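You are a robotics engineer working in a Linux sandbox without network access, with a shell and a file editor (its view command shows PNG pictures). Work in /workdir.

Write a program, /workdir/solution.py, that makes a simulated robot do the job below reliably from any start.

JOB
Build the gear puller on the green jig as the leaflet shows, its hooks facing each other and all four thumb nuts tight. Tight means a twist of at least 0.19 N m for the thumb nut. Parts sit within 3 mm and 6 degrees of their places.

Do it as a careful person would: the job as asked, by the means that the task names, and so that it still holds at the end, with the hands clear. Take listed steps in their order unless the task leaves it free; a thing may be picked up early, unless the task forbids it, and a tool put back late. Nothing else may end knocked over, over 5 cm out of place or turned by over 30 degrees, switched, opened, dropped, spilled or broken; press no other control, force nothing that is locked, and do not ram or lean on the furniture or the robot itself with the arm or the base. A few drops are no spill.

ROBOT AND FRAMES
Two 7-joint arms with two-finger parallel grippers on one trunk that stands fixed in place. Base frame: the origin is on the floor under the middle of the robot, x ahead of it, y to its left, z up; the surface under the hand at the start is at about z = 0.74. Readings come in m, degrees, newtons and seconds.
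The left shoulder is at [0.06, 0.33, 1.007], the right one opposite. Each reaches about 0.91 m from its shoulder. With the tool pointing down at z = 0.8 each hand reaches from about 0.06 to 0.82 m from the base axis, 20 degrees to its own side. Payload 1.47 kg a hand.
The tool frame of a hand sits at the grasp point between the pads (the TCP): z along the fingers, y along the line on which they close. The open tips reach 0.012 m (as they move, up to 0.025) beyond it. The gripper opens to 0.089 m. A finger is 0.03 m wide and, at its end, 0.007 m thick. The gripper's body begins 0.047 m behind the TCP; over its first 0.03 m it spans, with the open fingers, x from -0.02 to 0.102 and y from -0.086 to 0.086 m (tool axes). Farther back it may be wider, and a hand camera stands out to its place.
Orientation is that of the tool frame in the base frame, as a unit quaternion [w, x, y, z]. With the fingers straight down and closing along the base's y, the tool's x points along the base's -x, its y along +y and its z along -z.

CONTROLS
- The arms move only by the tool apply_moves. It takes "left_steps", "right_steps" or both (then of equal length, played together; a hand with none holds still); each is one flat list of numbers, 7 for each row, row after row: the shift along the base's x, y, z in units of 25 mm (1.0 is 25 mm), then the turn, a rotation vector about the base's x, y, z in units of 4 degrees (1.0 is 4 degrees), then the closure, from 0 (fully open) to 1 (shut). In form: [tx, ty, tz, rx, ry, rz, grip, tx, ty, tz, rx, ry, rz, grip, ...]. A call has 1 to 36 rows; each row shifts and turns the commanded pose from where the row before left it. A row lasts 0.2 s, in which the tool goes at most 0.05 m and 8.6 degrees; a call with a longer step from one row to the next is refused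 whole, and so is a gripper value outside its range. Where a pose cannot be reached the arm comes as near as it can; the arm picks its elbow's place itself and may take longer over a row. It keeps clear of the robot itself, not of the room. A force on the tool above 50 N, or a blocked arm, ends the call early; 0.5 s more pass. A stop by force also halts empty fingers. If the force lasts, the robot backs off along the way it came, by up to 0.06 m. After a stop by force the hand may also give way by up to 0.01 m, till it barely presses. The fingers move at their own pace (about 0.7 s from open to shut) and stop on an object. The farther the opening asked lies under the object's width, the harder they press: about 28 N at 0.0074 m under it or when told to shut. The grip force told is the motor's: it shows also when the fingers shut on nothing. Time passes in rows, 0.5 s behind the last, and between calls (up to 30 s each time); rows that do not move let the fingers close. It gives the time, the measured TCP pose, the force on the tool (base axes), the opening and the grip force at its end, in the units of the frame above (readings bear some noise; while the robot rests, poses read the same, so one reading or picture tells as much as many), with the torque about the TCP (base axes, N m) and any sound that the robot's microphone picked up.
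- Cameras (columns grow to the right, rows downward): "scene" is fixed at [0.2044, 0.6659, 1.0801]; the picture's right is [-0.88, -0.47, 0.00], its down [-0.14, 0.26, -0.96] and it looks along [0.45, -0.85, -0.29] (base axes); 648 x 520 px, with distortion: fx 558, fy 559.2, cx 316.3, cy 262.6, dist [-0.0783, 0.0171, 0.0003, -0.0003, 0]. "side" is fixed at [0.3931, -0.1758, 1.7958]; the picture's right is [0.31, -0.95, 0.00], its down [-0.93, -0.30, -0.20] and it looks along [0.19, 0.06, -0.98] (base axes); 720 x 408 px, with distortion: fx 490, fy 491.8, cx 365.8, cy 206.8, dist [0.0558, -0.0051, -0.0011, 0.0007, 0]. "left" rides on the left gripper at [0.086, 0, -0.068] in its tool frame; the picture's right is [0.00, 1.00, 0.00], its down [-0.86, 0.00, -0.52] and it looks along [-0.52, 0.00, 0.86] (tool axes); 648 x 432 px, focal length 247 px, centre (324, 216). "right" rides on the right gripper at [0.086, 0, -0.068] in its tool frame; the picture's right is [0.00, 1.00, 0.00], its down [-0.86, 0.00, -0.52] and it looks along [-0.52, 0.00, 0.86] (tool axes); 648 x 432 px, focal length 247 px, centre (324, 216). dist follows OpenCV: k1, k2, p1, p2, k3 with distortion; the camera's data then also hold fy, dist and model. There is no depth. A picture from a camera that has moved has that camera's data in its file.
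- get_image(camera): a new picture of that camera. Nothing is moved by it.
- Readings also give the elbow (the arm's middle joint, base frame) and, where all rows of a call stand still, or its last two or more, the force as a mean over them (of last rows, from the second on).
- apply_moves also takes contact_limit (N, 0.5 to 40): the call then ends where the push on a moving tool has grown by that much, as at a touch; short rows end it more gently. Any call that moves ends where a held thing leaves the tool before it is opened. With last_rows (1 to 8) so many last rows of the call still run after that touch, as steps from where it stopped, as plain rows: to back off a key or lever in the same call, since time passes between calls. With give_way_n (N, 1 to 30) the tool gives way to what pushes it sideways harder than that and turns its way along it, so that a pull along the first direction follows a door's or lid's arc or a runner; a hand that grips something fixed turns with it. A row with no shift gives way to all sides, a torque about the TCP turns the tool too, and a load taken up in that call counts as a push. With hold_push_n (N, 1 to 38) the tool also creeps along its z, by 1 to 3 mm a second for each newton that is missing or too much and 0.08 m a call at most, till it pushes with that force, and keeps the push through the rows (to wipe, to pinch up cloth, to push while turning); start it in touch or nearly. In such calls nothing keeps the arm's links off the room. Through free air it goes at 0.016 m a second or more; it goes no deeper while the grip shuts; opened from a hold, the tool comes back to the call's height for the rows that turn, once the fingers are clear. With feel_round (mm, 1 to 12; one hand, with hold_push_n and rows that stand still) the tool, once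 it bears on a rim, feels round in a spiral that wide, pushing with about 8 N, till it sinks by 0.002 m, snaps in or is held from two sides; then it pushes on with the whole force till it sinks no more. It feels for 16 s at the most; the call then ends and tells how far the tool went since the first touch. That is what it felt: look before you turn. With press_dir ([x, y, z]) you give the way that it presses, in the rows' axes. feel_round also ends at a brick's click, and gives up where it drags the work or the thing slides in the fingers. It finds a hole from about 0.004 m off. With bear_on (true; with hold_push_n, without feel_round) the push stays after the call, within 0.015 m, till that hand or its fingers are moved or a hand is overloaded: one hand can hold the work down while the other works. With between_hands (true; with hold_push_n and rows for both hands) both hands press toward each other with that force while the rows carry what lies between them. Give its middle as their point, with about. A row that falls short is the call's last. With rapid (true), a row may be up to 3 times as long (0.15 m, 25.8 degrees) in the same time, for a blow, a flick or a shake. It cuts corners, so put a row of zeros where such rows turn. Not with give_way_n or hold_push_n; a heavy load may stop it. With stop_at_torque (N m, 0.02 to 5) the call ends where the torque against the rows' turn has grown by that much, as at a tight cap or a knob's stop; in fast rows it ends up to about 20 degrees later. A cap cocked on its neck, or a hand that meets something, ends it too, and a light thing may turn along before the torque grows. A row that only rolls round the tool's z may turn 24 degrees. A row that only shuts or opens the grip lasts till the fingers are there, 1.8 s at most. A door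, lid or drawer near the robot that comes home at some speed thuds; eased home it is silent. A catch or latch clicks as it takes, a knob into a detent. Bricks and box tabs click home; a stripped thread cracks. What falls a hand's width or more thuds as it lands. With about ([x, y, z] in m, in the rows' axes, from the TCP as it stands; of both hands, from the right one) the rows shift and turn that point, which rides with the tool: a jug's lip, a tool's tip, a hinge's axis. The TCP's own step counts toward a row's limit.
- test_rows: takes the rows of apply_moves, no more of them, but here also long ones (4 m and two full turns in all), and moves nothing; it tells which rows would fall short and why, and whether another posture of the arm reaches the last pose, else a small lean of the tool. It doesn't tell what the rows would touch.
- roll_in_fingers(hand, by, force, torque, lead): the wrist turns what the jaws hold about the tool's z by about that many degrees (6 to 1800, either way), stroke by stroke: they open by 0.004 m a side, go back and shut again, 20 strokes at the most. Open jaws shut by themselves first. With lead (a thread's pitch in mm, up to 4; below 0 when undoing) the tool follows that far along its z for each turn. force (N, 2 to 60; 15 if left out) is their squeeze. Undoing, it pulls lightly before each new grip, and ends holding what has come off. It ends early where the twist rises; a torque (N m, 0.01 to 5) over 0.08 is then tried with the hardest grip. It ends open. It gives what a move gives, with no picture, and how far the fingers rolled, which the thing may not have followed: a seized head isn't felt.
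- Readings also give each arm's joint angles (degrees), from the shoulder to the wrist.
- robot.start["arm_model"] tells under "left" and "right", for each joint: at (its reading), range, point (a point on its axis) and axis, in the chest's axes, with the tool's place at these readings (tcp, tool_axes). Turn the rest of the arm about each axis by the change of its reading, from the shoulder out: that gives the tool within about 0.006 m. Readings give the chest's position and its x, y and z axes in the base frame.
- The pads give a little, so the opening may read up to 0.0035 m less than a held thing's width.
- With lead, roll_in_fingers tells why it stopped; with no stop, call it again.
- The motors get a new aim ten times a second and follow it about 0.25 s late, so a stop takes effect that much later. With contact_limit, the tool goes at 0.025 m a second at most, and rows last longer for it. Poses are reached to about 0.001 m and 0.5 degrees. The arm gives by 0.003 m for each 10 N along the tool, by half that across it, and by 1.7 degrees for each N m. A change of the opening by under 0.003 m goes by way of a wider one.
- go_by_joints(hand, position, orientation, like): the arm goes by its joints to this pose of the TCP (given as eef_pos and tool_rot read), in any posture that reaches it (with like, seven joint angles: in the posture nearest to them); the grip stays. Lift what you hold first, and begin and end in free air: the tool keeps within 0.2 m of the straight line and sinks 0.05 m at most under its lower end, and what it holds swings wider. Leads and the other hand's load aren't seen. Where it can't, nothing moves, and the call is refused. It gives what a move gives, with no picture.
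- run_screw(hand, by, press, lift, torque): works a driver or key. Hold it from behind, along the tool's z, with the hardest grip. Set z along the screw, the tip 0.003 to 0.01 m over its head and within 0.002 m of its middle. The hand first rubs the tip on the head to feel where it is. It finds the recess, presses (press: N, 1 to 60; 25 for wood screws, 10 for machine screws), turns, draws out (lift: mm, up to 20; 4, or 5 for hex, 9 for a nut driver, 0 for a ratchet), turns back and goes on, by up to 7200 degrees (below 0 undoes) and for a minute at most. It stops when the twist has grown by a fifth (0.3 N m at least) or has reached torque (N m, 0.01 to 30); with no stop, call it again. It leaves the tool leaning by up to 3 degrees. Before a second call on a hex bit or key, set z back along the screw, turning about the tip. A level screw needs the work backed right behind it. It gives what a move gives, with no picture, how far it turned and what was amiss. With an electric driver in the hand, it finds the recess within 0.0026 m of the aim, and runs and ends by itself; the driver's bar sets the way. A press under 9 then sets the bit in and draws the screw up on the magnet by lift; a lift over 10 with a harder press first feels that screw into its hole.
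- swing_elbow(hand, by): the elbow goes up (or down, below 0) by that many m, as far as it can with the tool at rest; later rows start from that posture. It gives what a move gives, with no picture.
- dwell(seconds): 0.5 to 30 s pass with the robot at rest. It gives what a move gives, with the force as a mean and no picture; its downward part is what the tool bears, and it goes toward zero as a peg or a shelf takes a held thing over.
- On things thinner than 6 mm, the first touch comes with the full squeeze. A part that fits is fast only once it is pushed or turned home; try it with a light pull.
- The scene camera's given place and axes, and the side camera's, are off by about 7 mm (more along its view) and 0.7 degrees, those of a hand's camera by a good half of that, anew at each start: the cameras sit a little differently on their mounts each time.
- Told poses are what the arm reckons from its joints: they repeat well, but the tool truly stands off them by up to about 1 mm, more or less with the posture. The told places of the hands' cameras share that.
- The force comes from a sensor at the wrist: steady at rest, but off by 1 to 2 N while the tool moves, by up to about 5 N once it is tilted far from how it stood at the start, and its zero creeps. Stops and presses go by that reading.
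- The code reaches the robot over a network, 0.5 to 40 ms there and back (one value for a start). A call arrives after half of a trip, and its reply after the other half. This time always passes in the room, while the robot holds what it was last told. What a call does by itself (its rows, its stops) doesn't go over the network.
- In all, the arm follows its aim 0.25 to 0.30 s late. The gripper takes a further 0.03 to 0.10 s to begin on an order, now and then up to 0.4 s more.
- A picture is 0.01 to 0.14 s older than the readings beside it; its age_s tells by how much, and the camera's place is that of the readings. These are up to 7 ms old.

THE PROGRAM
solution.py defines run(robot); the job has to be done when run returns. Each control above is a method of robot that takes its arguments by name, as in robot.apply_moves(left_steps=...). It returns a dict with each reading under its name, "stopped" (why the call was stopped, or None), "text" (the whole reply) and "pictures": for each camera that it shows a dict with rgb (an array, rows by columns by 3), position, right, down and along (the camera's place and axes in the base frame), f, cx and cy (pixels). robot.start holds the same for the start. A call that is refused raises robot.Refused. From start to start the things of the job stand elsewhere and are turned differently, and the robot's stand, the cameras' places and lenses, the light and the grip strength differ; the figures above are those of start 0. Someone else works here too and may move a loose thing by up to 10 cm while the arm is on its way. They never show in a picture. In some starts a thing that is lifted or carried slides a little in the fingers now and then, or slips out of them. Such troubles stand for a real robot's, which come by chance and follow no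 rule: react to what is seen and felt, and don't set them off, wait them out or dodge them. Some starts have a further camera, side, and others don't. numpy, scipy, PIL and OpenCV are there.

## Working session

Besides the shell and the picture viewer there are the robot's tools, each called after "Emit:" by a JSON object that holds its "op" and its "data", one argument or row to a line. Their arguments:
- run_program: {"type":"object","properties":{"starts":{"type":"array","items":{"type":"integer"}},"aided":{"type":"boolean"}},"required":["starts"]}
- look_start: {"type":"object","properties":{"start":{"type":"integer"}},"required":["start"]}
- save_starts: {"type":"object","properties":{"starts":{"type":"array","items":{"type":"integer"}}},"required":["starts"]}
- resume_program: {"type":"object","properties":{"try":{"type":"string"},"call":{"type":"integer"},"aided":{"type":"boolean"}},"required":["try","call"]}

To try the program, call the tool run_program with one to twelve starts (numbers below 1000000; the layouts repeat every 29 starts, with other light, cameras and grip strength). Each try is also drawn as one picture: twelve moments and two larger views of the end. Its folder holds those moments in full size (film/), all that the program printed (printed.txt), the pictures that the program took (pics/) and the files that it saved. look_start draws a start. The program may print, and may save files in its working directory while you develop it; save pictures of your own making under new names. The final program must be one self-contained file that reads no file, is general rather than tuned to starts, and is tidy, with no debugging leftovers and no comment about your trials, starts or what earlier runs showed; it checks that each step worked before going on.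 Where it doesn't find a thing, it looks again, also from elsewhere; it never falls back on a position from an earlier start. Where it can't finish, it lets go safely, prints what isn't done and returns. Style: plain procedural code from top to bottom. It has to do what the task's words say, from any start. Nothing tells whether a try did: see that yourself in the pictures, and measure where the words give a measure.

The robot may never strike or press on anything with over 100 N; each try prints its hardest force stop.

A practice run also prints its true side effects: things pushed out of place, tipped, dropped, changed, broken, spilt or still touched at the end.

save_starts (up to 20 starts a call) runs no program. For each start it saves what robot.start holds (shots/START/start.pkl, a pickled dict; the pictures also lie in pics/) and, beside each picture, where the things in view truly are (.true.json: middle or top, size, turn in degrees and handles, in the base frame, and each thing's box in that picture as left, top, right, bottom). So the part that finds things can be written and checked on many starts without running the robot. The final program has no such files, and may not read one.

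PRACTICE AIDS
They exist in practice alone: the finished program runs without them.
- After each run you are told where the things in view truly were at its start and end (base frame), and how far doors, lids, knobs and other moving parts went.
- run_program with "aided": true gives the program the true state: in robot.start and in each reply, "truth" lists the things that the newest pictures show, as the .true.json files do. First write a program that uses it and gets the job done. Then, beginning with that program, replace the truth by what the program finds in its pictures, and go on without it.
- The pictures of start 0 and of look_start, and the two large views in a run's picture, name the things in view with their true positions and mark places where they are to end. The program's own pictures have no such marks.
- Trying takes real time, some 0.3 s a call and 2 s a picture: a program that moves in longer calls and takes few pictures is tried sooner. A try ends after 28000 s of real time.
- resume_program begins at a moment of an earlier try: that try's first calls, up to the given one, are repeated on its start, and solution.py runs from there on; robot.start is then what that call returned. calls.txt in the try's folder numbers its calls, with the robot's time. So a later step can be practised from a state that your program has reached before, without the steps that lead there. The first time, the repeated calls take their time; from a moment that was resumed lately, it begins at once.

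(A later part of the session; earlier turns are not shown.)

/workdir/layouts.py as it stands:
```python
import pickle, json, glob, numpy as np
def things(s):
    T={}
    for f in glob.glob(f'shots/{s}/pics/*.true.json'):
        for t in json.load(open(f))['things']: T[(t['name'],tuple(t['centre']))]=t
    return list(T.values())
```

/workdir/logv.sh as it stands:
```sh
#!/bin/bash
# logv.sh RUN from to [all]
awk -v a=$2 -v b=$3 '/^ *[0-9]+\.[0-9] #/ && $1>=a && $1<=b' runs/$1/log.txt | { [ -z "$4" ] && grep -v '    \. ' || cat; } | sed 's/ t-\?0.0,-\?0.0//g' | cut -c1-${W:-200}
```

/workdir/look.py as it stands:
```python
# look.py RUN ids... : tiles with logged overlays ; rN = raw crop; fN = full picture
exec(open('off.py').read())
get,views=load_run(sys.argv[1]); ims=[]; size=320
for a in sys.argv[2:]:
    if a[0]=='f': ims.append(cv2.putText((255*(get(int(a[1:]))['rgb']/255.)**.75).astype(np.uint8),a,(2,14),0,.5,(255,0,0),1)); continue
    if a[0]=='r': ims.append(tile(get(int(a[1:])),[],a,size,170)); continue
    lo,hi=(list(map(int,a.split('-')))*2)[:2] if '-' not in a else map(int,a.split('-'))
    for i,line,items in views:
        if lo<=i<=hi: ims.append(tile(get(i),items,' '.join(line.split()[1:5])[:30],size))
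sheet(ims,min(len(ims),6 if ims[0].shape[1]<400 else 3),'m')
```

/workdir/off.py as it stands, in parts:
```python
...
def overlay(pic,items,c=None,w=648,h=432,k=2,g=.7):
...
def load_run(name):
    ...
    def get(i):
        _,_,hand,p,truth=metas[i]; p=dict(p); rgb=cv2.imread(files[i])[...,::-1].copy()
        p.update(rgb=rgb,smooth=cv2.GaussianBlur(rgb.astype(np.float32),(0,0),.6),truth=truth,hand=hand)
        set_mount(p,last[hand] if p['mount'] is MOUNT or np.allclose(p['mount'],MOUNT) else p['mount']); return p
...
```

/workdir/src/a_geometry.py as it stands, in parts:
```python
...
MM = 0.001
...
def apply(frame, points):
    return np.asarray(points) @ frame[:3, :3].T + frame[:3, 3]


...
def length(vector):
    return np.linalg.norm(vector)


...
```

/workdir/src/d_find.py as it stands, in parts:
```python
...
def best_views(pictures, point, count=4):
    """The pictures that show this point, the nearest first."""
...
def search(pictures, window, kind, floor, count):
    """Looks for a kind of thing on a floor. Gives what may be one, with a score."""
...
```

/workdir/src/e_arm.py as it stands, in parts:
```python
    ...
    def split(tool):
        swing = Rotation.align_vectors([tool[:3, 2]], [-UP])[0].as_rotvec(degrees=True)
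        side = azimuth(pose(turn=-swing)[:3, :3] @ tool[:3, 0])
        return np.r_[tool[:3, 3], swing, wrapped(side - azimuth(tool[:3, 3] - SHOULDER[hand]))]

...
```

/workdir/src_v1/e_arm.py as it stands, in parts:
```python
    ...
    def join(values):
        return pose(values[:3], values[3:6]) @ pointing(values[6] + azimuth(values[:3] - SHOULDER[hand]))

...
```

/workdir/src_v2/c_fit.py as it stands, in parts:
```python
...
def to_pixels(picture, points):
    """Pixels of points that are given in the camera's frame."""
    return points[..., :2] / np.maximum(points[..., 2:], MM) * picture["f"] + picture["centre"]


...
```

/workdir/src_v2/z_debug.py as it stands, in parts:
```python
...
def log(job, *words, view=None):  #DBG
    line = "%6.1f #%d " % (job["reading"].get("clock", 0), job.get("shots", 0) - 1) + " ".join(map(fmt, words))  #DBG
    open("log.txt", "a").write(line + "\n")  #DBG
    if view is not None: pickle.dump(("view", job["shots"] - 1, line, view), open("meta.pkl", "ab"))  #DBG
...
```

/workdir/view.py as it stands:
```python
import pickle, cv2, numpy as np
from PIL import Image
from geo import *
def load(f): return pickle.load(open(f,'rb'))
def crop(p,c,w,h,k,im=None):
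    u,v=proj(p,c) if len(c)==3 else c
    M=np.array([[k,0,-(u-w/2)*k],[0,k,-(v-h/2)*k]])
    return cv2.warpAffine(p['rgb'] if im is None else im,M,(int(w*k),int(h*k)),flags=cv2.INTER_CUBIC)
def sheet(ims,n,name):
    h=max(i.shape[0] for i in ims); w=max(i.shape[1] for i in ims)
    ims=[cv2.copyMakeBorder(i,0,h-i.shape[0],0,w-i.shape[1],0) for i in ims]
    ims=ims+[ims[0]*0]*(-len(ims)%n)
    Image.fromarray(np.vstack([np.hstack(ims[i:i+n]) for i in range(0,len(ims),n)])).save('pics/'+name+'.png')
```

View /workdir/pics/m.png

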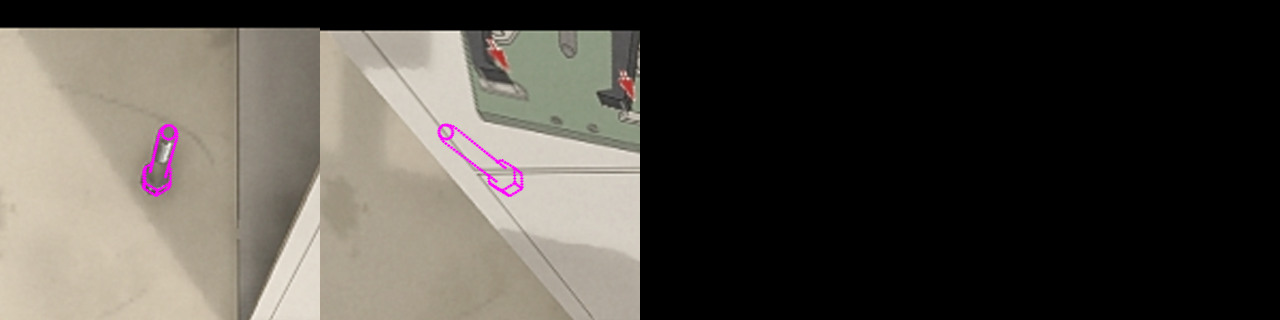

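```bash
cd /workdir && W=170 ./logv.sh 014_start28 300 999 | tail -22; echo; W=170 ./logv.sh 014_start7 540 720 | grep -v "stroke False"; echo;  W=170 ./logv.sh 014_start25 64 1800 | grep -vE "stroke False|found|jig|check|held|seated" | cut -c1-130 | tail -100
```

```text
 313.1 #35 PICK right leg right True 4.09 (586.2 -254.5 767.0 y-146.3) 0.027 0.002
 321.3 #36 check right leg 0.621 [0.51, 0.62, 0.36, 0.39] (552.3 -277.4 740.0 y-146.0) was right leg (552.1 -277.3 740.0 y-146.3)
 327.9 #36 SEAT right leg 0.235 (549.3 -122.7 783.1 y1.8)
 333.2 #37 held right leg 0.501 0.517 1.14 (41.2 0.1 26.1 y-0.1 t0.7,-0.1) was (40.8 0.0 27.1 y-0.0) op 15.6
 333.2 #37 jig [0.56 0.49 0.48 0.45 0.42 0.50 0.62 0.38 0.48] (575.2 -65.1 752.0 y0.2)
 339.8 #37 down [0.41 0.42 0.50]
 342.1 #38 seated right leg 0.534 (0.6 -0.3 0.0 y-1.0)
 342.1 #38 PICK strap left True 3.99 (614.2 240.0 780.2 y-91.4) 0.032 0.0002
 353.0 #39 check strap 0.563 [0.56] (613.7 239.5 755.0 y88.4) was strap (614.2 240.0 755.0 y88.6)
 358.7 #39 touch -0.391
 361.9 #39 SEAT strap 0.0739 (615.4 -21.3 797.6 y-25.7)
 364.2 #39 LOST strap
 366.1 #39 LOOK NEAR strap [0.62 0.08]
 377.4 #42 found strap 0.56 (607.7 189.5 740.0 y144.6)
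 377.4 #42 PICK strap left True 0.989 (510.4 243.3 780.2 y-93.2) 0.032 0.0002
 384.9 #43 check strap 0.539 [0.54] (509.6 242.3 755.0 y86.4) was strap (510.4 243.3 755.0 y86.8)
 390.6 #43 touch -0.491
 393.7 #43 SEAT strap 0.0739 (615.2 -21.2 797.5 y-25.7)
 397.1 #44 held strap 0.502 0.532 0.735 (-0.9 0.1 26.5 y179.7 t-0.8,-0.1) was (-0.4 0.0 25.5 y180.0) op 20
 397.1 #44 jig [0.49 0.38 0.51 0.00 0.45 0.00 0.36 0.29 0.19 0.40] (574.1 -65.4 752.0 y-0.0)
 402.0 #44 down [-0.15 -0.72 0.60]
 404.4 #45 seated strap 0.633 (0.5 0.7 0.0 y0.2)

 545.6 #46 tighten 0.26 0.04 False [('bolt', -102.0, 0.767), (' nut', -70.0, 0.784)]
 550.1 #46 tighten 0.195 0.01 True [('bolt', -100.0, 0.767), (' nut', -69.0, 0.784)]
 552.5 #47 seated nut 0.709 (0.8 -0.5 0.0 y0.0)
 552.5 #47 PICK nut right True 5.27 (454.1 -142.5 768.4 y29.9) 0.0355 0.0035
 561.7 #48 check nut 0.81 [0.81, 0.3, 0.34] (454.4 -142.5 740.0 y-0.1) was nut (454.1 -142.5 740.0 y-0.1)
 568.4 #48 SEAT nut 2.05 (688.7 4.0 804.4 y30.2)
 571.0 #48 LOST nut
 573.2 #48 LOOK NEAR nut [0.61 -0.04]
 584.5 #51 found nut 0.735 (574.3 -105.3 740.0 y0.0)
 584.5 #51    not upturned nut 0.649 (574.2 -105.9 740.0 y-0.2)
 584.5 #51 PICK nut right True 2.29 (574.3 -105.3 768.4 y30.0) 0.0355 0.0035
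 592.9 #52 check nut 0.657 [0.66, 0.32, 0.57] (576.3 -104.6 740.0 y0.0) was nut (574.3 -105.3 740.0 y0.0)
 600.1 #52 SEAT nut 2.23 (689.2 4.3 804.8 y30.2)
 602.7 #53 held nut 0.442 0.576 1.71 (-2.1 0.0 31.6 y30.1 t-1.6,0.4) was (0.0 0.0 28.8 y30.0) op 24.1
 602.7 #53 jig [0.58 0.00 0.62 0.29 0.55 0.00 0.62 0.48 0.30 0.38 0.58 0.51 0.39] (625.2 34.6 752.0 y0.2)
 605.8 #53 down [0.21 -0.44 10.0]
 614.5 #53 FELT ['clock: 614.5', "right joints allow a turn about the tool's z of: [180.0, -180.0]", 'the right tool went since the first touch: [0.0015, 0.0029, -0.0101]
 616.7 #53 down [2.5 2.7 -0.00]
 616.7 #53 STROKE 318 24
 671.7 #53 tighten 0.26 0 False [('bolt', 90.0, 0.767), (' nut', -62.0, 0.784)]
 678.5 #53 tighten 0.26 0.02 False [('bolt', 90.0, 0.767), (' nut', -98.0, 0.784)]
 684.6 #53 tighten 0.26 0.01 False [('bolt', 90.0, 0.767), (' nut', -134.0, 0.784)]
 690.9 #53 tighten 0.26 -0.01 False [('bolt', 90.0, 0.767), (' nut', -170.0, 0.784)]
 697.1 #53 tighten 0.26 0.01 False [('bolt', 90.0, 0.767), (' nut', 154.0, 0.784)]
 703.2 #53 tighten 0.26 0.01 False [('bolt', 90.0, 0.767), (' nut', 117.0, 0.784)]
 709.4 #53 tighten 0.26 0 False [('bolt', 90.0, 0.767), (' nut', 81.0, 0.784)]
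 715.5 #53 tighten 0.26 0.01 False [('bolt', 90.0, 0.767), (' nut', 45.0, 0.784)]

 199.3 #24 touch -0.491
 202.7 #24 PUT DOWN strap (655.0 95.2 740.0 y-150.0) (654.9 95.1 765.7 y30.0)
 212.1 #24 touch 0.000562
 214.4 #24 PICK strap right True 11.8 (653.5 94.3 766.2 y30.0 t-3.5,-2.0) 0.032 0.0002
 230.6 #25 touch -1.01
 234.2 #25 SEAT strap 1.49 (712.9 -19.9 778.2 y-25.9 t-3.6,1.7)
 244.6 #26 down [-0.33 -0.08 0.20]
 247.0 #27 PICK strap left False 28.9 (741.5 204.3 780.2 y-82.8) 0.032 0.0002
 265.3 #28 touch -0.491
 268.4 #28 PUT DOWN strap (494.9 -44.8 740.0 y90.0) (494.9 -45.1 765.6 y-90.0)
 276.8 #28 touch 0.000852
 279.1 #28 PICK strap right True 3.71 (494.9 -44.8 765.2 y90.0) 0.032 0.0002
 297.2 #29 touch -0.691
 300.5 #29 SEAT strap 0.0804 (714.3 -108.9 777.4 y25.9)
 311.2 #30 down [0.56 -0.54 0.20]
 313.7 #31 PICK yoke left True 30.8 (790.7 74.6 759.6 y10.3 t-17.7,-3.2) 0.0889 0.0015
 324.2 #32 LOOK NEAR yoke [0.79 0.08]
 335.7 #35 PICK yoke left True 18.7 (724.9 104.0 760.6 y31.8 t-20.2,-12.4) 0.0889 0.0015
 347.2 #36 SEAT yoke 0.411 (739.9 -64.4 776.0 y0.1 t-24.0,-0.1)
 357.0 #37 down [0.45 -0.79 0.20]
 359.4 #38 PICK left leg right True 5.66 (754.3 -246.5 767.0 y23.3) 0.027 0.002
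 378.9 #39 SEAT left leg 0.338 (648.1 -7.7 782.7 y-1.7)
 389.8 #40 down [-0.12 -0.78 0.40]
 392.3 #41 PICK right leg right True 3.03 (635.4 -425.8 767.0 y53.0) 0.027 0.002
 403.6 #42 SEAT right leg 0.198 (648.9 -122.1 783.0 y1.6)
 414.1 #43 down [0.30 0.49 0.30]
 417.3 #44 PICK strap left False 37.7 (689.7 200.6 780.2 y-87.6) 0.032 0.0002
 435.5 #45 touch -0.491
 438.7 #45 PUT DOWN strap (495.2 -105.1 740.0 y90.0) (495.2 -104.9 765.6 y-90.0)
 447.2 #45 touch -0.000432
 449.6 #45 PICK strap right True 12.6 (495.2 -106.8 766.2 y90.0 t-0.0,-4.0) 0.032 0.0002
 469.2 #46 touch -0.611
 472.5 #46 SEAT strap 2.29 (713.2 -20.3 798.6 y-25.9 t-3.6,1.7)
 482.1 #47 down [0.34 -0.48 0.10]
 484.4 #48 PICK strap left False 41.2 (791.4 207.7 766.9 y4.0 t-12.0,-0.8) 0.087 -0.008
 502.3 #49 PUT DOWN strap (495.0 -44.7 740.0 y60.0) (493.5 -43.8 760.1 y-30.0 t-10.4,6.0)
 510.3 #49 touch 0.21
 512.7 #49 PICK strap right True 3.38 (495.0 -44.7 765.2 y60.0) 0.032 0.0002
 530.6 #50 touch -0.691
 534.1 #50 SEAT strap 0.078 (714.7 -108.8 797.6 y25.7)
 542.1 #51 down [0.72 0.47 0.20]
 544.4 #52 PICK nut right True 50.2 (521.4 -218.7 770.1 y15.2 t-11.6,-3.1) 0.0355 0.0025
 556.1 #53 SEAT nut 0.0772 (736.5 -35.2 805.9 y30.0 t-10.4,-6.0)
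 563.0 #54 down [0.29 0.61 7.4]
 563.0 #54 STROKE 120 8
 756.6 #54 stroke True -0.179 [('bolt', -98.0, 0.767), (' nut', -145.0, 0.784)]
 764.0 #54 tighten 0.26 0 False [('bolt', -100.0, 0.767), (' nut', -162.0, 0.784)]
 773.4 #54 tighten 0.26 0.03 False [('bolt', -101.0, 0.767), (' nut', -164.0, 0.784)]
 780.7 #54 tighten 0.26 0.04 False [('bolt', -101.0, 0.767), (' nut', -165.0, 0.784)]
 788.6 #54 tighten 0.26 0.03 False [('bolt', -101.0, 0.767), (' nut', -165.0, 0.784)]
 797.6 #54 tighten 0.26 0.07 False [('bolt', -101.0, 0.767), (' nut', -167.0, 0.784)]
 806.1 #54 tighten 0.26 0.01 False [('bolt', -101.0, 0.767), (' nut', -168.0, 0.784)]
 814.2 #54 tighten 0.26 0.01 False [('bolt', -102.0, 0.767), (' nut', -168.0, 0.784)]
 822.5 #54 tighten 0.26 0.01 False [('bolt', -102.0, 0.767), (' nut', -169.0, 0.784)]
 831.9 #54 tighten 0.26 0.04 False [('bolt', -102.0, 0.767), (' nut', -170.0, 0.784)]
 839.0 #54 tighten 0.195 0.03 True [('bolt', -102.0, 0.767), (' nut', -170.0, 0.784)]
 841.3 #55 PICK nut right True 50.2 (604.5 -202.5 770.1 y15.0 t-11.6,-3.1) 0.0355 0.0025
 852.8 #56 SEAT nut 0.0475 (735.8 -98.2 805.6 y15.0 t-11.6,-3.1)
 858.3 #57 down [0.36 0.14 7.6]
 858.3 #57 STROKE 162 8
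1019.9 #57 stroke True 0.0191 [('bolt', 81.0, 0.767), (' nut', 21.0, 0.784)]
1029.0 #57 tighten 0.26 0.02 False [('bolt', 80.0, 0.767), (' nut', 7.0, 0.784)]
1037.6 #57 tighten 0.26 0.01 False [('bolt', 80.0, 0.767), (' nut', 6.0, 0.784)]
1045.9 #57 tighten 0.26 0.03 False [('bolt', 80.0, 0.767), (' nut', 5.0, 0.784)]
1054.3 #57 tighten 0.26 0.03 False [('bolt', 79.0, 0.767), (' nut', 4.0, 0.784)]
1062.6 #57 tighten 0.26 0.05 False [('bolt', 79.0, 0.767), (' nut', 3.0, 0.784)]
1070.9 #57 tighten 0.26 0.05 False [('bolt', 79.0, 0.767), (' nut', 2.0, 0.784)]
1079.5 #57 tighten 0.26 0.01 False [('bolt', 79.0, 0.767), (' nut', 1.0, 0.784)]
1087.8 #57 tighten 0.26 0.06 False [('bolt', 79.0, 0.767), (' nut', 0.0, 0.784)]
1095.7 #57 tighten 0.26 0.01 False [('bolt', 79.0, 0.767), (' nut', 0.0, 0.784)]
1102.4 #57 tighten 0.195 0.01 True [('bolt', 78.0, 0.767), (' nut', -1.0, 0.784)]
1104.7 #58 PICK nut right True 0.778 (558.3 -298.4 768.4 y0.2) 0.0355 0.0035
1116.8 #59 SEAT nut 0.662 (690.1 -8.7 804.1 y29.9)
1123.3 #60 down [-0.31 0.27 7.5]
1123.3 #60 STROKE 318 24
1188.7 #60 stroke True -0.0968 [('bolt', -159.0, 0.767), (' nut', -105.0, 0.784)]
1197.0 #60 tighten 0.26 0.01 False [('bolt', -159.0, 0.767), (' nut', -117.0, 0.784)]
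1204.7 #60 tighten 0.26 0.05 False [('bolt', -160.0, 0.767), (' nut', -118.0, 0.784)]
1213.0 #60 tighten 0.26 0.03 False [('bolt', -160.0, 0.767), (' nut', -120.0, 0.784)]
1220.8 #60 tighten 0.26 0.01 False [('bolt', -160.0, 0.767), (' nut', -121.0, 0.784)]
1229.0 #60 tighten 0.26 -0.03 False [('bolt', -160.0, 0.767), (' nut', -122.0, 0.784)]
1237.1 #60 tighten 0.26 0.02 False [('bolt', -161.0, 0.767), (' nut', -123.0, 0.784)]
1246.6 #60 tighten 0.26 0.01 False [('bolt', -161.0, 0.767), (' nut', -124.0, 0.784)]
1254.4 #60 tighten 0.26 0.01 False [('bolt', -161.0, 0.767), (' nut', -124.0, 0.784)]
1263.1 #60 tighten 0.26 0.02 False [('bolt', -161.0, 0.767), (' nut', -125.0, 0.784)]
1269.9 #60 tighten 0.195 0.03 True [('bolt', -162.0, 0.767), (' nut', -126.0, 0.784)]
1272.3 #61 PICK nut right False 32.6 (778.5 -67.0 769.1 y-0.2 t-12.0,0.0) 0.0355 0.0015
1283.2 #62 PUT DOWN nut (675.3 -204.9 740.0 y0.0) (670.8 -204.9 769.0 y0.0 t-12.0,0.0)
1290.2 #62 touch 4.3
1293.1 #62 PICK nut right True 0.0754 (675.3 -204.9 768.4 y15.0) 0.0355 0.0035
1303.1 #63 SEAT nut 0.0364 (690.3 -120.9 803.7 y15.1)
1309.4 #64 down [-0.22 0.97 -3.7]
1309.4 #64 STROKE 318 24
1332.8 #67 LOST nut
1332.8 #67 LOOK NEAR nut [0.65 -0.17]
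1348.6 #70    not lying nut 0.484 (701.0 -100.8 755.0 y89.0)
1348.6 #70 LOOK ALL OVER nut
1411.6 #82 LOOK ALL OVER nut
1517.0 #104 LOOK ALL OVER nut
1588.7 #116 LOOK ALL OVER nut
```

```bash
cd /workdir && W=230 ./logv.sh 014_start25 1272 1335 all | grep -v "miss " | sed 's/stopped in row \([0-9]*\) ([a-z]* hand)/r\1/; s/F \[/[/' | cut -c1-215; python3 look.py 014_start25 r62 r63 r64 r65 r66 r67 62-64
```

```text
1272.3 #60    . r rows 4  (690.4 -8.6 843.3 y43.8 t0.1,-0.3) [0.40 -0.20 0.60] M [0.05 0.08 0.00] op 36.0 0   
1272.3 #61 seated nut 0.738 (0.2 0.5 0.0 y0.1)
1272.3 #61 PICK nut right False 32.6 (778.5 -67.0 769.1 y-0.2 t-12.0,0.0) 0.0355 0.0015
1275.3 #61    . r rows 10  (769.2 -70.2 889.5 y-0.1 t-11.9,-0.1) [0.10 0.10 1.5] M [0.01 0.06 0.01] op 60.0 0.1   
1276.6 #61    . r rows 4  (778.7 -67.3 824.6 y0.0 t-12.1,0.0) [0.50 -0.10 1.4] M [0.02 0.11 0.01] op 60.0 0   
1276.6 #62 check nut 0.769 [0.77, 0.46, 0.56] (782.7 -67.1 740.0 y-0.1) was nut (782.7 -67.0 740.0 y-0.2)
1277.9 #62    . r rows 1  (778.7 -67.4 824.2 y0.0 t-11.9,0.0) [0.50 -0.30 1.0] M [0.05 0.11 0.01] op 36.0 0   
1280.6 #62    . r rows 11 {'contact_limit': 5} (778.1 -67.4 768.7 y0.0 t-11.9,0.0) [0.20 0.00 1.4] M [0.00 0.07 0.00] op 36.0 0.2   
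1281.6 #62    . r rows 1  (778.2 -67.3 769.0 y0.0 t-11.9,0.0) [0.40 -0.30 1.6] M [0.07 0.09 0.03] op 24.0 24   HT nut 0.4 0.7 21.5 0 121
1283.2 #62    . r rows 5  (778.5 -67.5 822.8 y0.0 t-11.9,0.0) [2.0 0.00 -4.9] M [0.01 0.05 -0.02] op 23.5 23.9   HT nut -0.1 0.5 22.3 11 123
1283.2 #62 PUT DOWN nut (675.3 -204.9 740.0 y0.0) (670.8 -204.9 769.0 y0.0 t-12.0,0.0)
1286.2 #62    . r rows 11  (671.6 -205.7 800.6 y0.3 t-11.9,-0.1) [1.5 0.40 -1.1] M [0.05 0.14 -0.04] op 23.5 23.9   HT nut -0.4 0.4 23.0 16 123
1288.2 #62    . r rows 7 {'contact_limit': 6} (671.2 -205.4 776.6 y0.3 t-11.9,-0.0) [1.1 -0.80 2.1] M [0.08 0.10 0.01] op 23.5 24   HT nut 0.0 0.6 23.1 16 123
1290.2 #62    . r rows 12 {'contact_limit': 3} (670.9 -205.0 773.3 y0.2 t-11.8,0.1) [0.90 -0.70 1.9] M [0.03 0.14 -0.04] op 23.5 23.8 r7: the force on the tool changed  HT nut 0.4 -0.0 22.9 16 123
1290.2 #62 touch 4.3
1291.7 #62    . r rows 1  (670.6 -205.0 773.0 y0.3 t-11.9,-0.0) [0.60 0.00 1.2] M [0.01 0.12 0.01] op 36.0 0.1   
1293.1 #62    . r rows 4  (670.2 -205.3 811.6 y0.3 t-11.9,-0.0) [0.30 0.00 1.1] M [0.01 0.08 0.01] op 36.0 0   
1293.1 #62 PICK nut right True 0.0754 (675.3 -204.9 768.4 y15.0) 0.0355 0.0035
1295.3 #62    . r rows 6  (675.1 -205.6 889.1 y14.8 t-0.2,-0.1) [0.70 -0.20 1.3] M [0.04 0.13 0.01] op 60.0 0   
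1296.7 #62    . r rows 4  (675.7 -204.5 820.6 y15.3 t0.0,-0.1) [0.70 -0.30 1.5] M [0.05 0.11 0.00] op 60.0 0.1   
1296.7 #63 check nut 0.67 [0.67, 0.21, 0.31] (678.6 -204.7 740.0 y-0.3) was nut (675.3 -204.9 740.0 y0.0)
1297.8 #63    . r rows 1  (675.5 -204.4 820.3 y15.3 t0.0,-0.1) [0.80 -0.20 1.3] M [0.04 0.14 0.01] op 36.0 0   
1300.5 #63    . r rows 11 {'contact_limit': 5} (678.6 -204.3 766.6 y14.8 t0.1,-0.1) [0.60 -0.20 1.1] M [0.05 0.10 0.01] op 36.0 0   
1301.5 #63    . r rows 1  (678.5 -204.5 767.7 y14.5 t0.1,-0.1) [0.70 0.00 0.80] M [0.04 0.11 -0.16] op 24.0 23.3   HT nut -0.6 0.4 19.7 1 111
1303.1 #63    . r rows 5  (679.2 -206.2 819.2 y14.7 t-0.1,-0.0) [2.0 -1.1 -3.7] M [0.03 -0.02 0.01] op 24.0 23.5   HT nut -0.4 0.7 20.2 6 110
1303.1 #63 SEAT nut 0.0364 (690.3 -120.9 803.7 y15.1)
1305.1 #63    . r rows 7  (689.9 -120.1 823.2 y14.9 t0.2,0.3) [0.40 -0.10 0.80] M [0.03 0.09 0.01] op 24.0 23.9   HT nut 0.2 -0.1 20.2 6 110
1305.1 #64 held nut 0.457 0.771 1.65 (0.6 0.0 28.0 y15.1 t6.2,0.2) was (0.0 0.0 27.7 y15.0) op 24
1305.1 #64 jig [0.54 0.00 0.00 0.00 0.24 0.03 0.02 0.05 0.05 0.22 0.03 0.02 0.06 0.05 0.02] (674.7 -65.2 752.0 y0.0)
1306.5 #64    . r rows 3  (688.9 -120.2 816.8 y14.9 t0.1,0.2) [0.70 -0.30 0.80] M [0.06 0.13 0.00] op 24.0 24.2   HT nut 0.2 -0.2 20.8 6 110
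1309.4 #64    . r rows 12 {'contact_limit': 4} (689.5 -120.2 800.0 y14.9 t0.1,0.2) [0.50 -0.10 0.70] M [0.04 0.10 0.00] op 24.0 24.2   HT nut -0.4 -0.4 20.0 6 110
1309.4 #64 down [-0.22 0.97 -3.7]
1309.4 #64 STROKE 318 24
1311.4 #64    . r rows 7 {'rapid': True, 'stop_at_torque': 0.08} (689.0 -119.5 803.5 y-140.8 t-0.3,-0.2) [0.50 -0.20 0.70] M [0.05 0.09 0.01] op 24.0 24.1   HT nut -0.2 0.4 20.5 6 110
1311.4 #64 stroke False -4.24 [(' nut', -31.0, 0.783)]
1312.4 #64    . r rows 1  (689.3 -120.0 803.7 y-140.7 t-0.3,-0.2) [0.50 -0.10 1.2] M [0.02 0.10 0.01] op 31.2 0   
1315.8 #64    . r rows 14 {'rapid': True} (689.3 -120.3 802.9 y177.1 t-0.2,-0.1) [0.60 -0.10 0.90] M [0.04 0.11 0.00] op 31.2 0.1   
1316.7 #64    . r rows 1  (689.4 -120.0 803.8 y177.1 t-0.2,-0.1) [0.50 0.00 1.1] M [0.01 0.09 0.00] op 0.0 18.4   HT nut -11.6 17.5 39.9 90 -179
1320.1 #64    . r rows 14 {'rapid': True, 'stop_at_torque': 0.08} (689.7 -120.3 803.8 y-141.0 t-0.0,-0.3) [0.10 -0.40 1.0] M [0.08 0.04 0.00] op 0.0 19.1   HT nut -20.3 5.6 39.9 90 139
1321.3 #64    . r rows 1  (689.6 -120.0 803.7 y-140.8 t-0.0,-0.3) [0.40 -0.20 1.0] M [0.04 0.08 0.00] op 36.0 0   
1322.7 #64    . r rows 4  (688.8 -120.1 843.2 y-140.8 t-0.0,-0.3) [0.80 -0.20 0.80] M [0.04 0.13 -0.01] op 36.0 0.1   
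1322.7 #65 seated nut 0.184 (-0.2 -1.6 0.0 y0.1)
1327.9 #65    . r rows 23  (604.7 -120.3 889.9 y0.0 t-28.0,0.1) [0.70 -0.40 0.90] M [0.05 0.12 0.05] op 88.8 0   
1329.1 #65    . r joints (605.0 -120.3 889.5 y0.1 t-28.0,-0.3) [0.70 0.20 0.90] M [-0.01 0.13 0.02] op 88.8 0.2   
1330.3 #65    . r rows 2  (605.6 -121.6 869.2 y-0.0 t-28.0,-0.1) [0.40 -0.30 0.90] M [0.03 0.09 0.04] op 88.8 0.2   
1330.3 #66 seated nut 0.168 (2.1 -1.1 0.0 y-0.1)
1331.7 #66    . r rows 4  (645.5 -170.0 890.5 y0.1 t-27.9,-0.2) [0.70 0.10 1.0] M [0.02 0.13 0.02] op 88.8 0   
1332.8 #66    . r rows 2  (645.8 -171.4 869.4 y-0.0 t-28.0,-0.1) [0.20 -0.40 1.1] M [0.05 0.07 0.05] op 88.8 0.1   
1332.8 #67 seated nut 0.203 (-0.1 0.5 0.0 y0.2)
1332.8 #67 LOST nut
1332.8 #67 LOOK NEAR nut [0.65 -0.17]
1334.4 #67    . r rows 5  (530.9 -170.7 890.2 y-0.2 t-28.1,0.4) [0.20 -0.20 0.90] M [0.01 0.06 0.03] op 88.8 0   
```

View /workdir/pics/m.png

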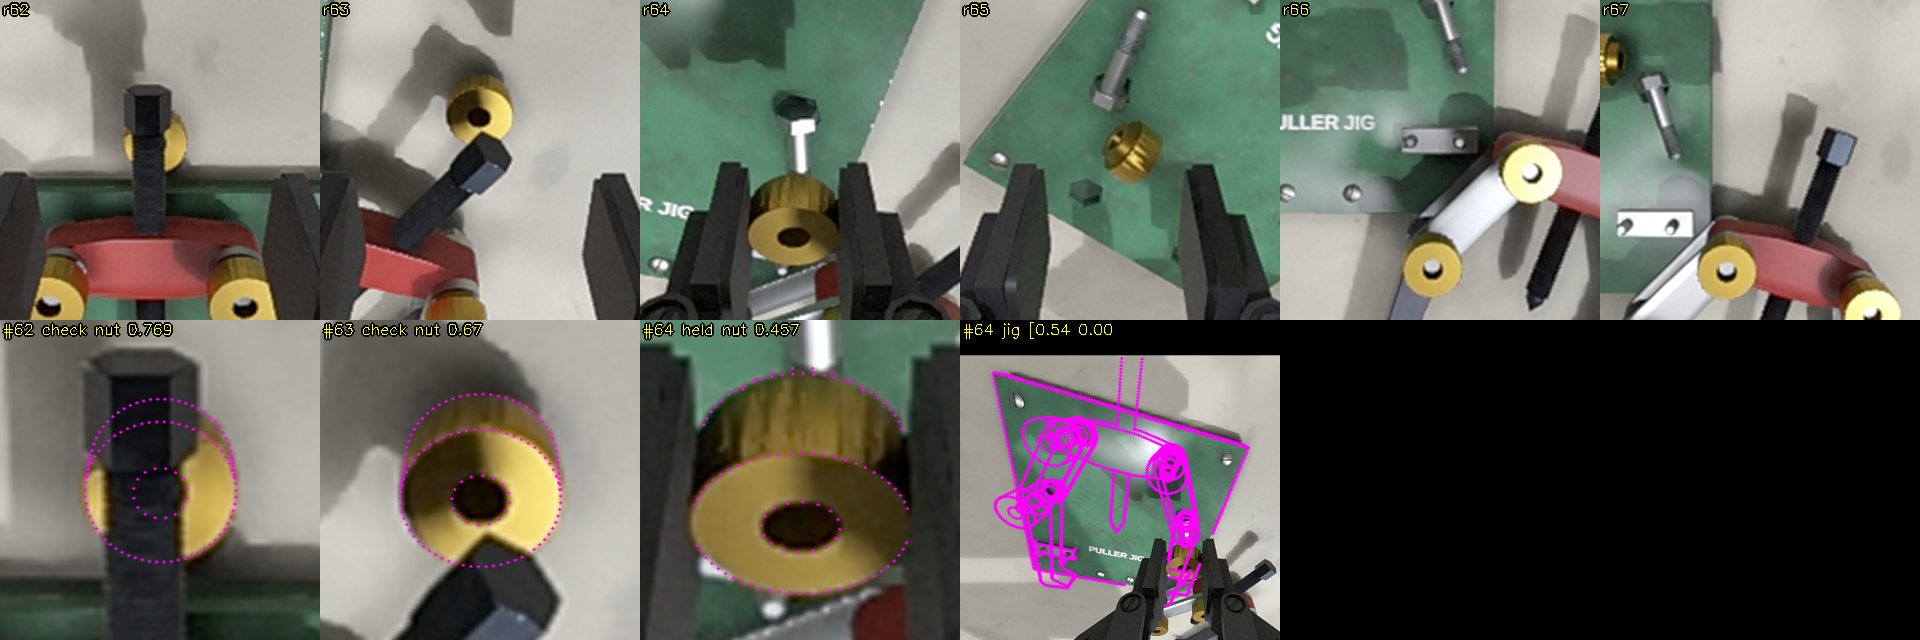

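```bash
cd /workdir && W=230 ./logv.sh 014_start7 592 630 all | grep -v "miss " | sed 's/stopped in row \([0-9]*\) ([a-z]* hand)/r\1/; s/F \[/[/' | cut -c1-200;  W=130 ./logv.sh 014_start7 630 770 | grep -E "stroke|tight" | tail -12; python3 look.py 014_start28 r39 r40 r41 r42 f41 >/dev/null 2>&1; python3 look.py 014_start28 f40 f41 f42
```

```text
 592.9 #51    . r rows 4  (574.9 -104.5 821.2 y29.9) [-0.10 0.40 0.00] M [-0.05 -0.02 0.01] op 59.8 0.1   
 592.9 #52 check nut 0.657 [0.66, 0.32, 0.57] (576.3 -104.6 740.0 y0.0) was nut (574.3 -105.3 740.0 y0.0)
 593.9 #52    . r rows 1  (574.5 -104.7 821.7 y29.9) [-0.10 0.50 0.10] M [-0.07 -0.03 0.00] op 36.0 0   
 596.7 #52    . r rows 11 {'contact_limit': 5} (576.2 -104.2 768.8 y29.9) [0.00 0.50 0.10] M [-0.06 0.00 0.01] op 36.0 0   
 597.7 #52    . r rows 1  (576.1 -104.3 768.8 y29.9) [-0.20 0.40 0.10] M [-0.06 -0.02 0.00] op 24.1 27.8   HT nut -2.2 -0.4 20.8 180 -104
 600.1 #52    . r rows 5  (576.1 -104.7 820.9 y29.9) [-0.10 0.60 -0.30] M [-0.08 -0.02 0.01] op 24.1 27.8   HT nut -2.0 -0.8 20.9 180 -104
 600.1 #52 SEAT nut 2.23 (689.2 4.3 804.8 y30.2)
 602.7 #52    . r rows 10  (689.0 3.9 823.9 y30.4 t-0.1,-0.0) [0.20 0.40 -0.10] M [-0.06 0.02 0.01] op 24.1 28.6   HT nut -2.2 -0.2 20.9 180 -103
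 602.7 #53 held nut 0.442 0.576 1.71 (-2.1 0.0 31.6 y30.1 t-1.6,0.4) was (0.0 0.0 28.8 y30.0) op 24.1
 602.7 #53 jig [0.58 0.00 0.62 0.29 0.55 0.00 0.62 0.48 0.30 0.38 0.58 0.51 0.39] (625.2 34.6 752.0 y0.2)
 604.1 #53    . r rows 3  (689.3 2.4 817.3 y30.4) [0.00 0.20 -0.40] M [-0.03 0.00 0.01] op 24.1 27.8   HT nut -2.7 0.0 21.3 180 -103
 605.8 #53    . r rows 12 {'contact_limit': 4} (690.0 2.4 814.8 y30.4) [-0.40 0.30 0.70] M [-0.05 -0.02 0.00] op 24.1 28.3 r5: the force on the tool changed  HT nut -2.4 0.2 20.8 180 -103
 605.8 #53 down [0.21 -0.44 10.0]
 614.5 #53    . r rows 3 {'hold_push_n': 8, 'feel_round': 3, 'press_dir': [0, 0, -1]} (692.3 5.7 804.6 y30.4 t0.1,0.1) [-0.20 -0.70 1.1] M [-0.06 0.01 0.00] op 24.1 27.6 r3: it sank and bears again, o
 614.5 #53 FELT ['clock: 614.5', "right joints allow a turn about the tool's z of: [180.0, -180.0]", 'the right tool went since the first touch: [0.0015, 0.0029, -0.0101]', 'r3: it sank and bears agai
 615.2 #53    . r rows 1  (692.1 5.7 806.2 y30.4 t0.1,0.1) [0.00 -0.10 -0.40] M [-0.07 -0.03 0.02] op 24.1 27.7   HT nut -2.1 -0.5 21.2 180 -103
 616.7 #53    . r rows 4 {'contact_limit': 4} (692.3 5.5 804.8 y30.4 t-0.0,0.1) [-0.20 0.10 0.50] M [-0.08 -0.03 0.01] op 24.1 28.2 r4: the force on the tool changed  HT nut -2.2 -0.8 20.8 180 -103
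 616.7 #53 down [2.5 2.7 -0.00]
 616.7 #53 STROKE 318 24
 618.9 #53    . r rows 7 {'rapid': True, 'stop_at_torque': 0.08} (689.5 2.5 804.8 y-132.0 t0.4,0.3) [-2.5 -1.5 2.9] M [-0.08 0.06 0.02] op 24.1 27.8   HT nut -3.0 0.5 20.8 180 -104
 618.9 #53 stroke False -0.563 [('bolt', 90.0, 0.767), (' nut', 124.0, 0.784)]
 620.3 #53    . r rows 1  (689.1 2.3 804.7 y-132.1 t0.5,0.3) [-0.20 0.50 0.20] M [-0.06 -0.04 0.02] op 30.8 0   
 623.8 #53    . r rows 14 {'rapid': True} (690.2 2.8 804.1 y-173.6 t0.0,-0.2) [-0.20 0.60 0.50] M [-0.08 -0.04 0.01] op 30.8 0.1   
 624.8 #53    . r rows 1  (690.2 2.9 804.2 y-173.7 t0.0,-0.2) [-0.10 0.90 0.50] M [-0.10 -0.05 0.01] op 24.1 28   HT nut -0.8 -0.1 20.2 180 -62
 628.3 #53    . r rows 14 {'rapid': True, 'stop_at_torque': 0.08} (689.9 2.8 804.3 y-131.8 t0.0,0.3) [0.20 -0.30 2.5] M [-0.04 0.03 0.02] op 24.1 28   HT nut -0.3 0.1 20.3 180 -62
 628.3 #53 stroke False -1.67 [('bolt', 90.0, 0.767), (' nut', 166.0, 0.784)]
 629.3 #53    . r rows 1  (690.2 2.6 803.0 y-131.9 t0.2,-0.2) [-0.30 0.40 0.10] M [-0.04 -0.05 0.01] op 30.8 0   
 690.9 #53 tighten 0.26 -0.01 False [('bolt', 90.0, 0.767), (' nut', -170.0, 0.784)]
 697.1 #53 tighten 0.26 0.01 False [('bolt', 90.0, 0.767), (' nut', 154.0, 0.784)]
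 703.2 #53 tighten 0.26 0.01 False [('bolt', 90.0, 0.767), (' nut', 117.0, 0.784)]
 709.4 #53 tighten 0.26 0 False [('bolt', 90.0, 0.767), (' nut', 81.0, 0.784)]
 715.5 #53 tighten 0.26 0.01 False [('bolt', 90.0, 0.767), (' nut', 45.0, 0.784)]
 721.8 #53 tighten 0.26 0.01 False [('bolt', 90.0, 0.767), (' nut', 9.0, 0.784)]
 728.0 #53 tighten 0.195 0 False [('bolt', 90.0, 0.767), (' nut', -15.0, 0.784)]
 734.1 #53 tighten 0.195 0 False [('bolt', 90.0, 0.767), (' nut', -39.0, 0.784)]
 740.3 #53 tighten 0.195 -0.01 False [('bolt', 90.0, 0.767), (' nut', -63.0, 0.784)]
 746.5 #53 tighten 0.195 0 False [('bolt', 90.0, 0.767), (' nut', -87.0, 0.784)]
 752.6 #53 tighten 0.195 0 False [('bolt', 90.0, 0.767), (' nut', -111.0, 0.784)]
 758.8 #53 tighten 0.195 -0.01 False [('bolt', 90.0, 0.767), (' nut', -135.0, 0.784)]
```

View /workdir/pics/m.png

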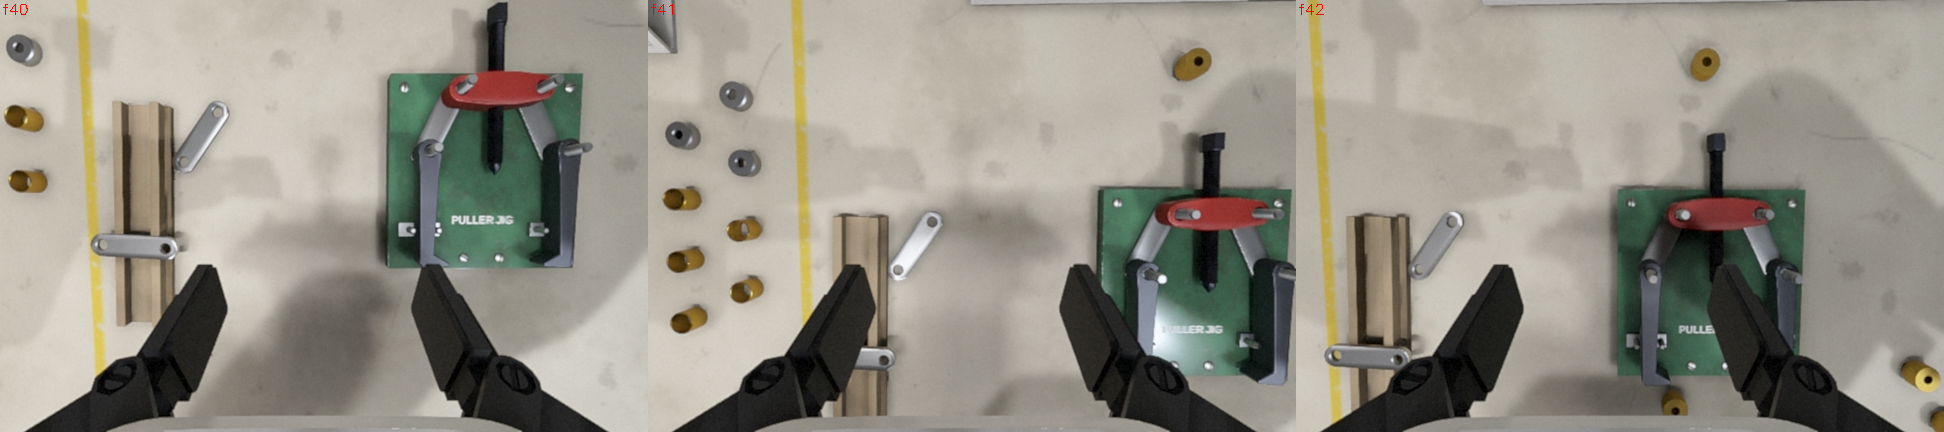

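```bash
cd /workdir && cat > drops.py <<'E'
exec(open('off.py').read())
import os,re
ims=[]
for r in sorted(os.listdir('runs')):
    if not r.startswith(tuple(sys.argv[1:])) or not os.path.exists('runs/%s/meta.pkl'%r): continue
    L=open('runs/%s/log.txt'%r).read().split('\n'); get=None
    for i,l in enumerate(L):
        if ' LOST ' in l:
            fam=l.split()[-1]; n=int(l.split()[1][1:])
            if get is None: get,views=load_run(r)
            f=next((x for x in L[i:] if ' found ' in x or ' PICK ' in x),'')
            T=get(min(n+3,get.count-1))['truth'] or get(min(n+2,get.count-1))['truth'] or []
            txt=''
            if 'found' in f:
                w=re.search(r'\(([-\d.]+) ([-\d.]+) ([-\d.]+)',f); c=np.array([float(x) for x in w.groups()])*MM
                TT=[t for k in range(1,4) for t in (get(min(n+k,get.count-1))['truth'] or []) if t['name'].endswith(fam)]
                if TT:
                    t=min(TT,key=lambda t:length(np.array(t['centre'])-c)); txt='TRUE %s tilt %s yaw %s'%(t['centre'],t['tilt'],t['yaw'])
                    V=best_views([get(n+k) for k in range(1,4)],np.array(t['centre']))
                    if V:
                        p=V[0]; u=to_pixels(p,apply(p['view'],t['centre'])); im=overlay(p,[],u,170,170,240/170); ims.append(cv2.putText(cv2.resize(im,(240,240)),'%s #%d'%(r[-7:],n),(2,14),0,.5,(255,0,0),1))
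            print(r,l.split()[0],'#%d'%n,' '.join(f.split()[2:])[:62],txt)
sheet(ims,8,'m')
E
python3 drops.py 014
```

```text
014_start13 106.8 #15 found lying bolt 0.532 (568.0 87.7 740.0 y-27.7 t0.0,0.0) TRUE [0.567, 0.088, 0.745] tilt 95 yaw -116.0
014_start13 346.6 #34 found strap 0.72 (418.1 -168.3 740.0 y82.8 t0.0,0.0) TRUE [0.418, -0.168, 0.742] tilt 0 yaw -97.0
014_start13 379.1 #38 found strap 0.699 (471.9 -190.6 740.0 y90.1 t0.0,0.0) TRUE [0.473, -0.191, 0.742] tilt 0 yaw 90.0
014_start13 472.2 #46 found yoke 0.741 (617.3 -19.3 740.0 y-17.6 t0.0,0.0) TRUE [0.617, -0.019, 0.748] tilt 0 yaw -107.0
014_start15 317.9 #37 found right leg 0.692 (705.7 99.0 740.0 y156.1 t0.0,0.0) TRUE [0.744, 0.076, 0.748] tilt 0 yaw 66.0
014_start2 85.2 #12 found lying bolt 0.573 (554.1 58.7 740.0 y75.0 t0.0,0.0) TRUE [0.553, 0.059, 0.745] tilt 95 yaw 173.0
014_start2 150.7 #17 found lying bolt 0.575 (546.6 37.5 740.0 y-135.5 t0.0,0.0) TRUE [0.547, 0.038, 0.745] tilt 95 yaw -38.0
014_start2 499.9 #50 found strap 0.64 (655.9 215.2 755.0 y80.3 t0.0,0.0) TRUE [0.656, 0.215, 0.757] tilt 0 yaw -99.0
014_start2 537.8 #54 found strap 0.583 (635.1 147.9 740.0 y107.4 t0.0,0.0) TRUE [0.635, 0.148, 0.742] tilt 0 yaw -72.0
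014_start25 1332.8 #67  
014_start26 132.9 #18 found lying bolt 0.528 (545.8 -37.6 752.0 y104.8 t0.0,0.0) TRUE [0.546, -0.038, 0.757] tilt 97 yaw -153.0
014_start26 376.7 #44 found strap 0.72 (645.9 -58.6 752.0 y157.6 t0.0,0.0) TRUE [0.646, -0.058, 0.754] tilt 0 yaw 158.0
014_start28 364.2 #39 found strap 0.56 (607.7 189.5 740.0 y144.6 t0.0,0.0) TRUE [0.608, 0.19, 0.742] tilt 0 yaw -36.0
014_start4 244.2 #27 found strap 0.647 (613.4 -23.0 752.0 y24.8 t0.0,0.0) TRUE [0.615, -0.021, 0.754] tilt 0 yaw -25.0
014_start4 432.2 #45 found strap 0.643 (577.0 216.8 755.0 y56.2 t0.0,0.0) TRUE [0.577, 0.218, 0.757] tilt 0 yaw -124.0
014_start4 469.7 #49 found strap 0.626 (619.7 131.1 740.0 y125.4 t0.0,0.0) TRUE [0.62, 0.132, 0.742] tilt 0 yaw -54.0
014_start6 201.2 #24 found strap 0.615 (645.1 103.3 740.0 y107.3 t0.0,0.0) TRUE [0.645, 0.104, 0.742] tilt 0 yaw -73.0
014_start6 272.0 #31 found strap 0.622 (454.1 -68.0 740.0 y89.7 t0.0,0.0) TRUE [0.453, -0.068, 0.742] tilt 0 yaw -90.0
014_start6 465.4 #51 found strap 0.607 (644.3 42.8 740.0 y67.5 t0.0,0.0) TRUE [0.645, 0.043, 0.742] tilt 0 yaw -112.0
014_start7 571.0 #48 found nut 0.735 (574.3 -105.3 740.0 y0.0 t0.0,0.0) TRUE [0.574, -0.105, 0.747] tilt 180 yaw -74.0
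```

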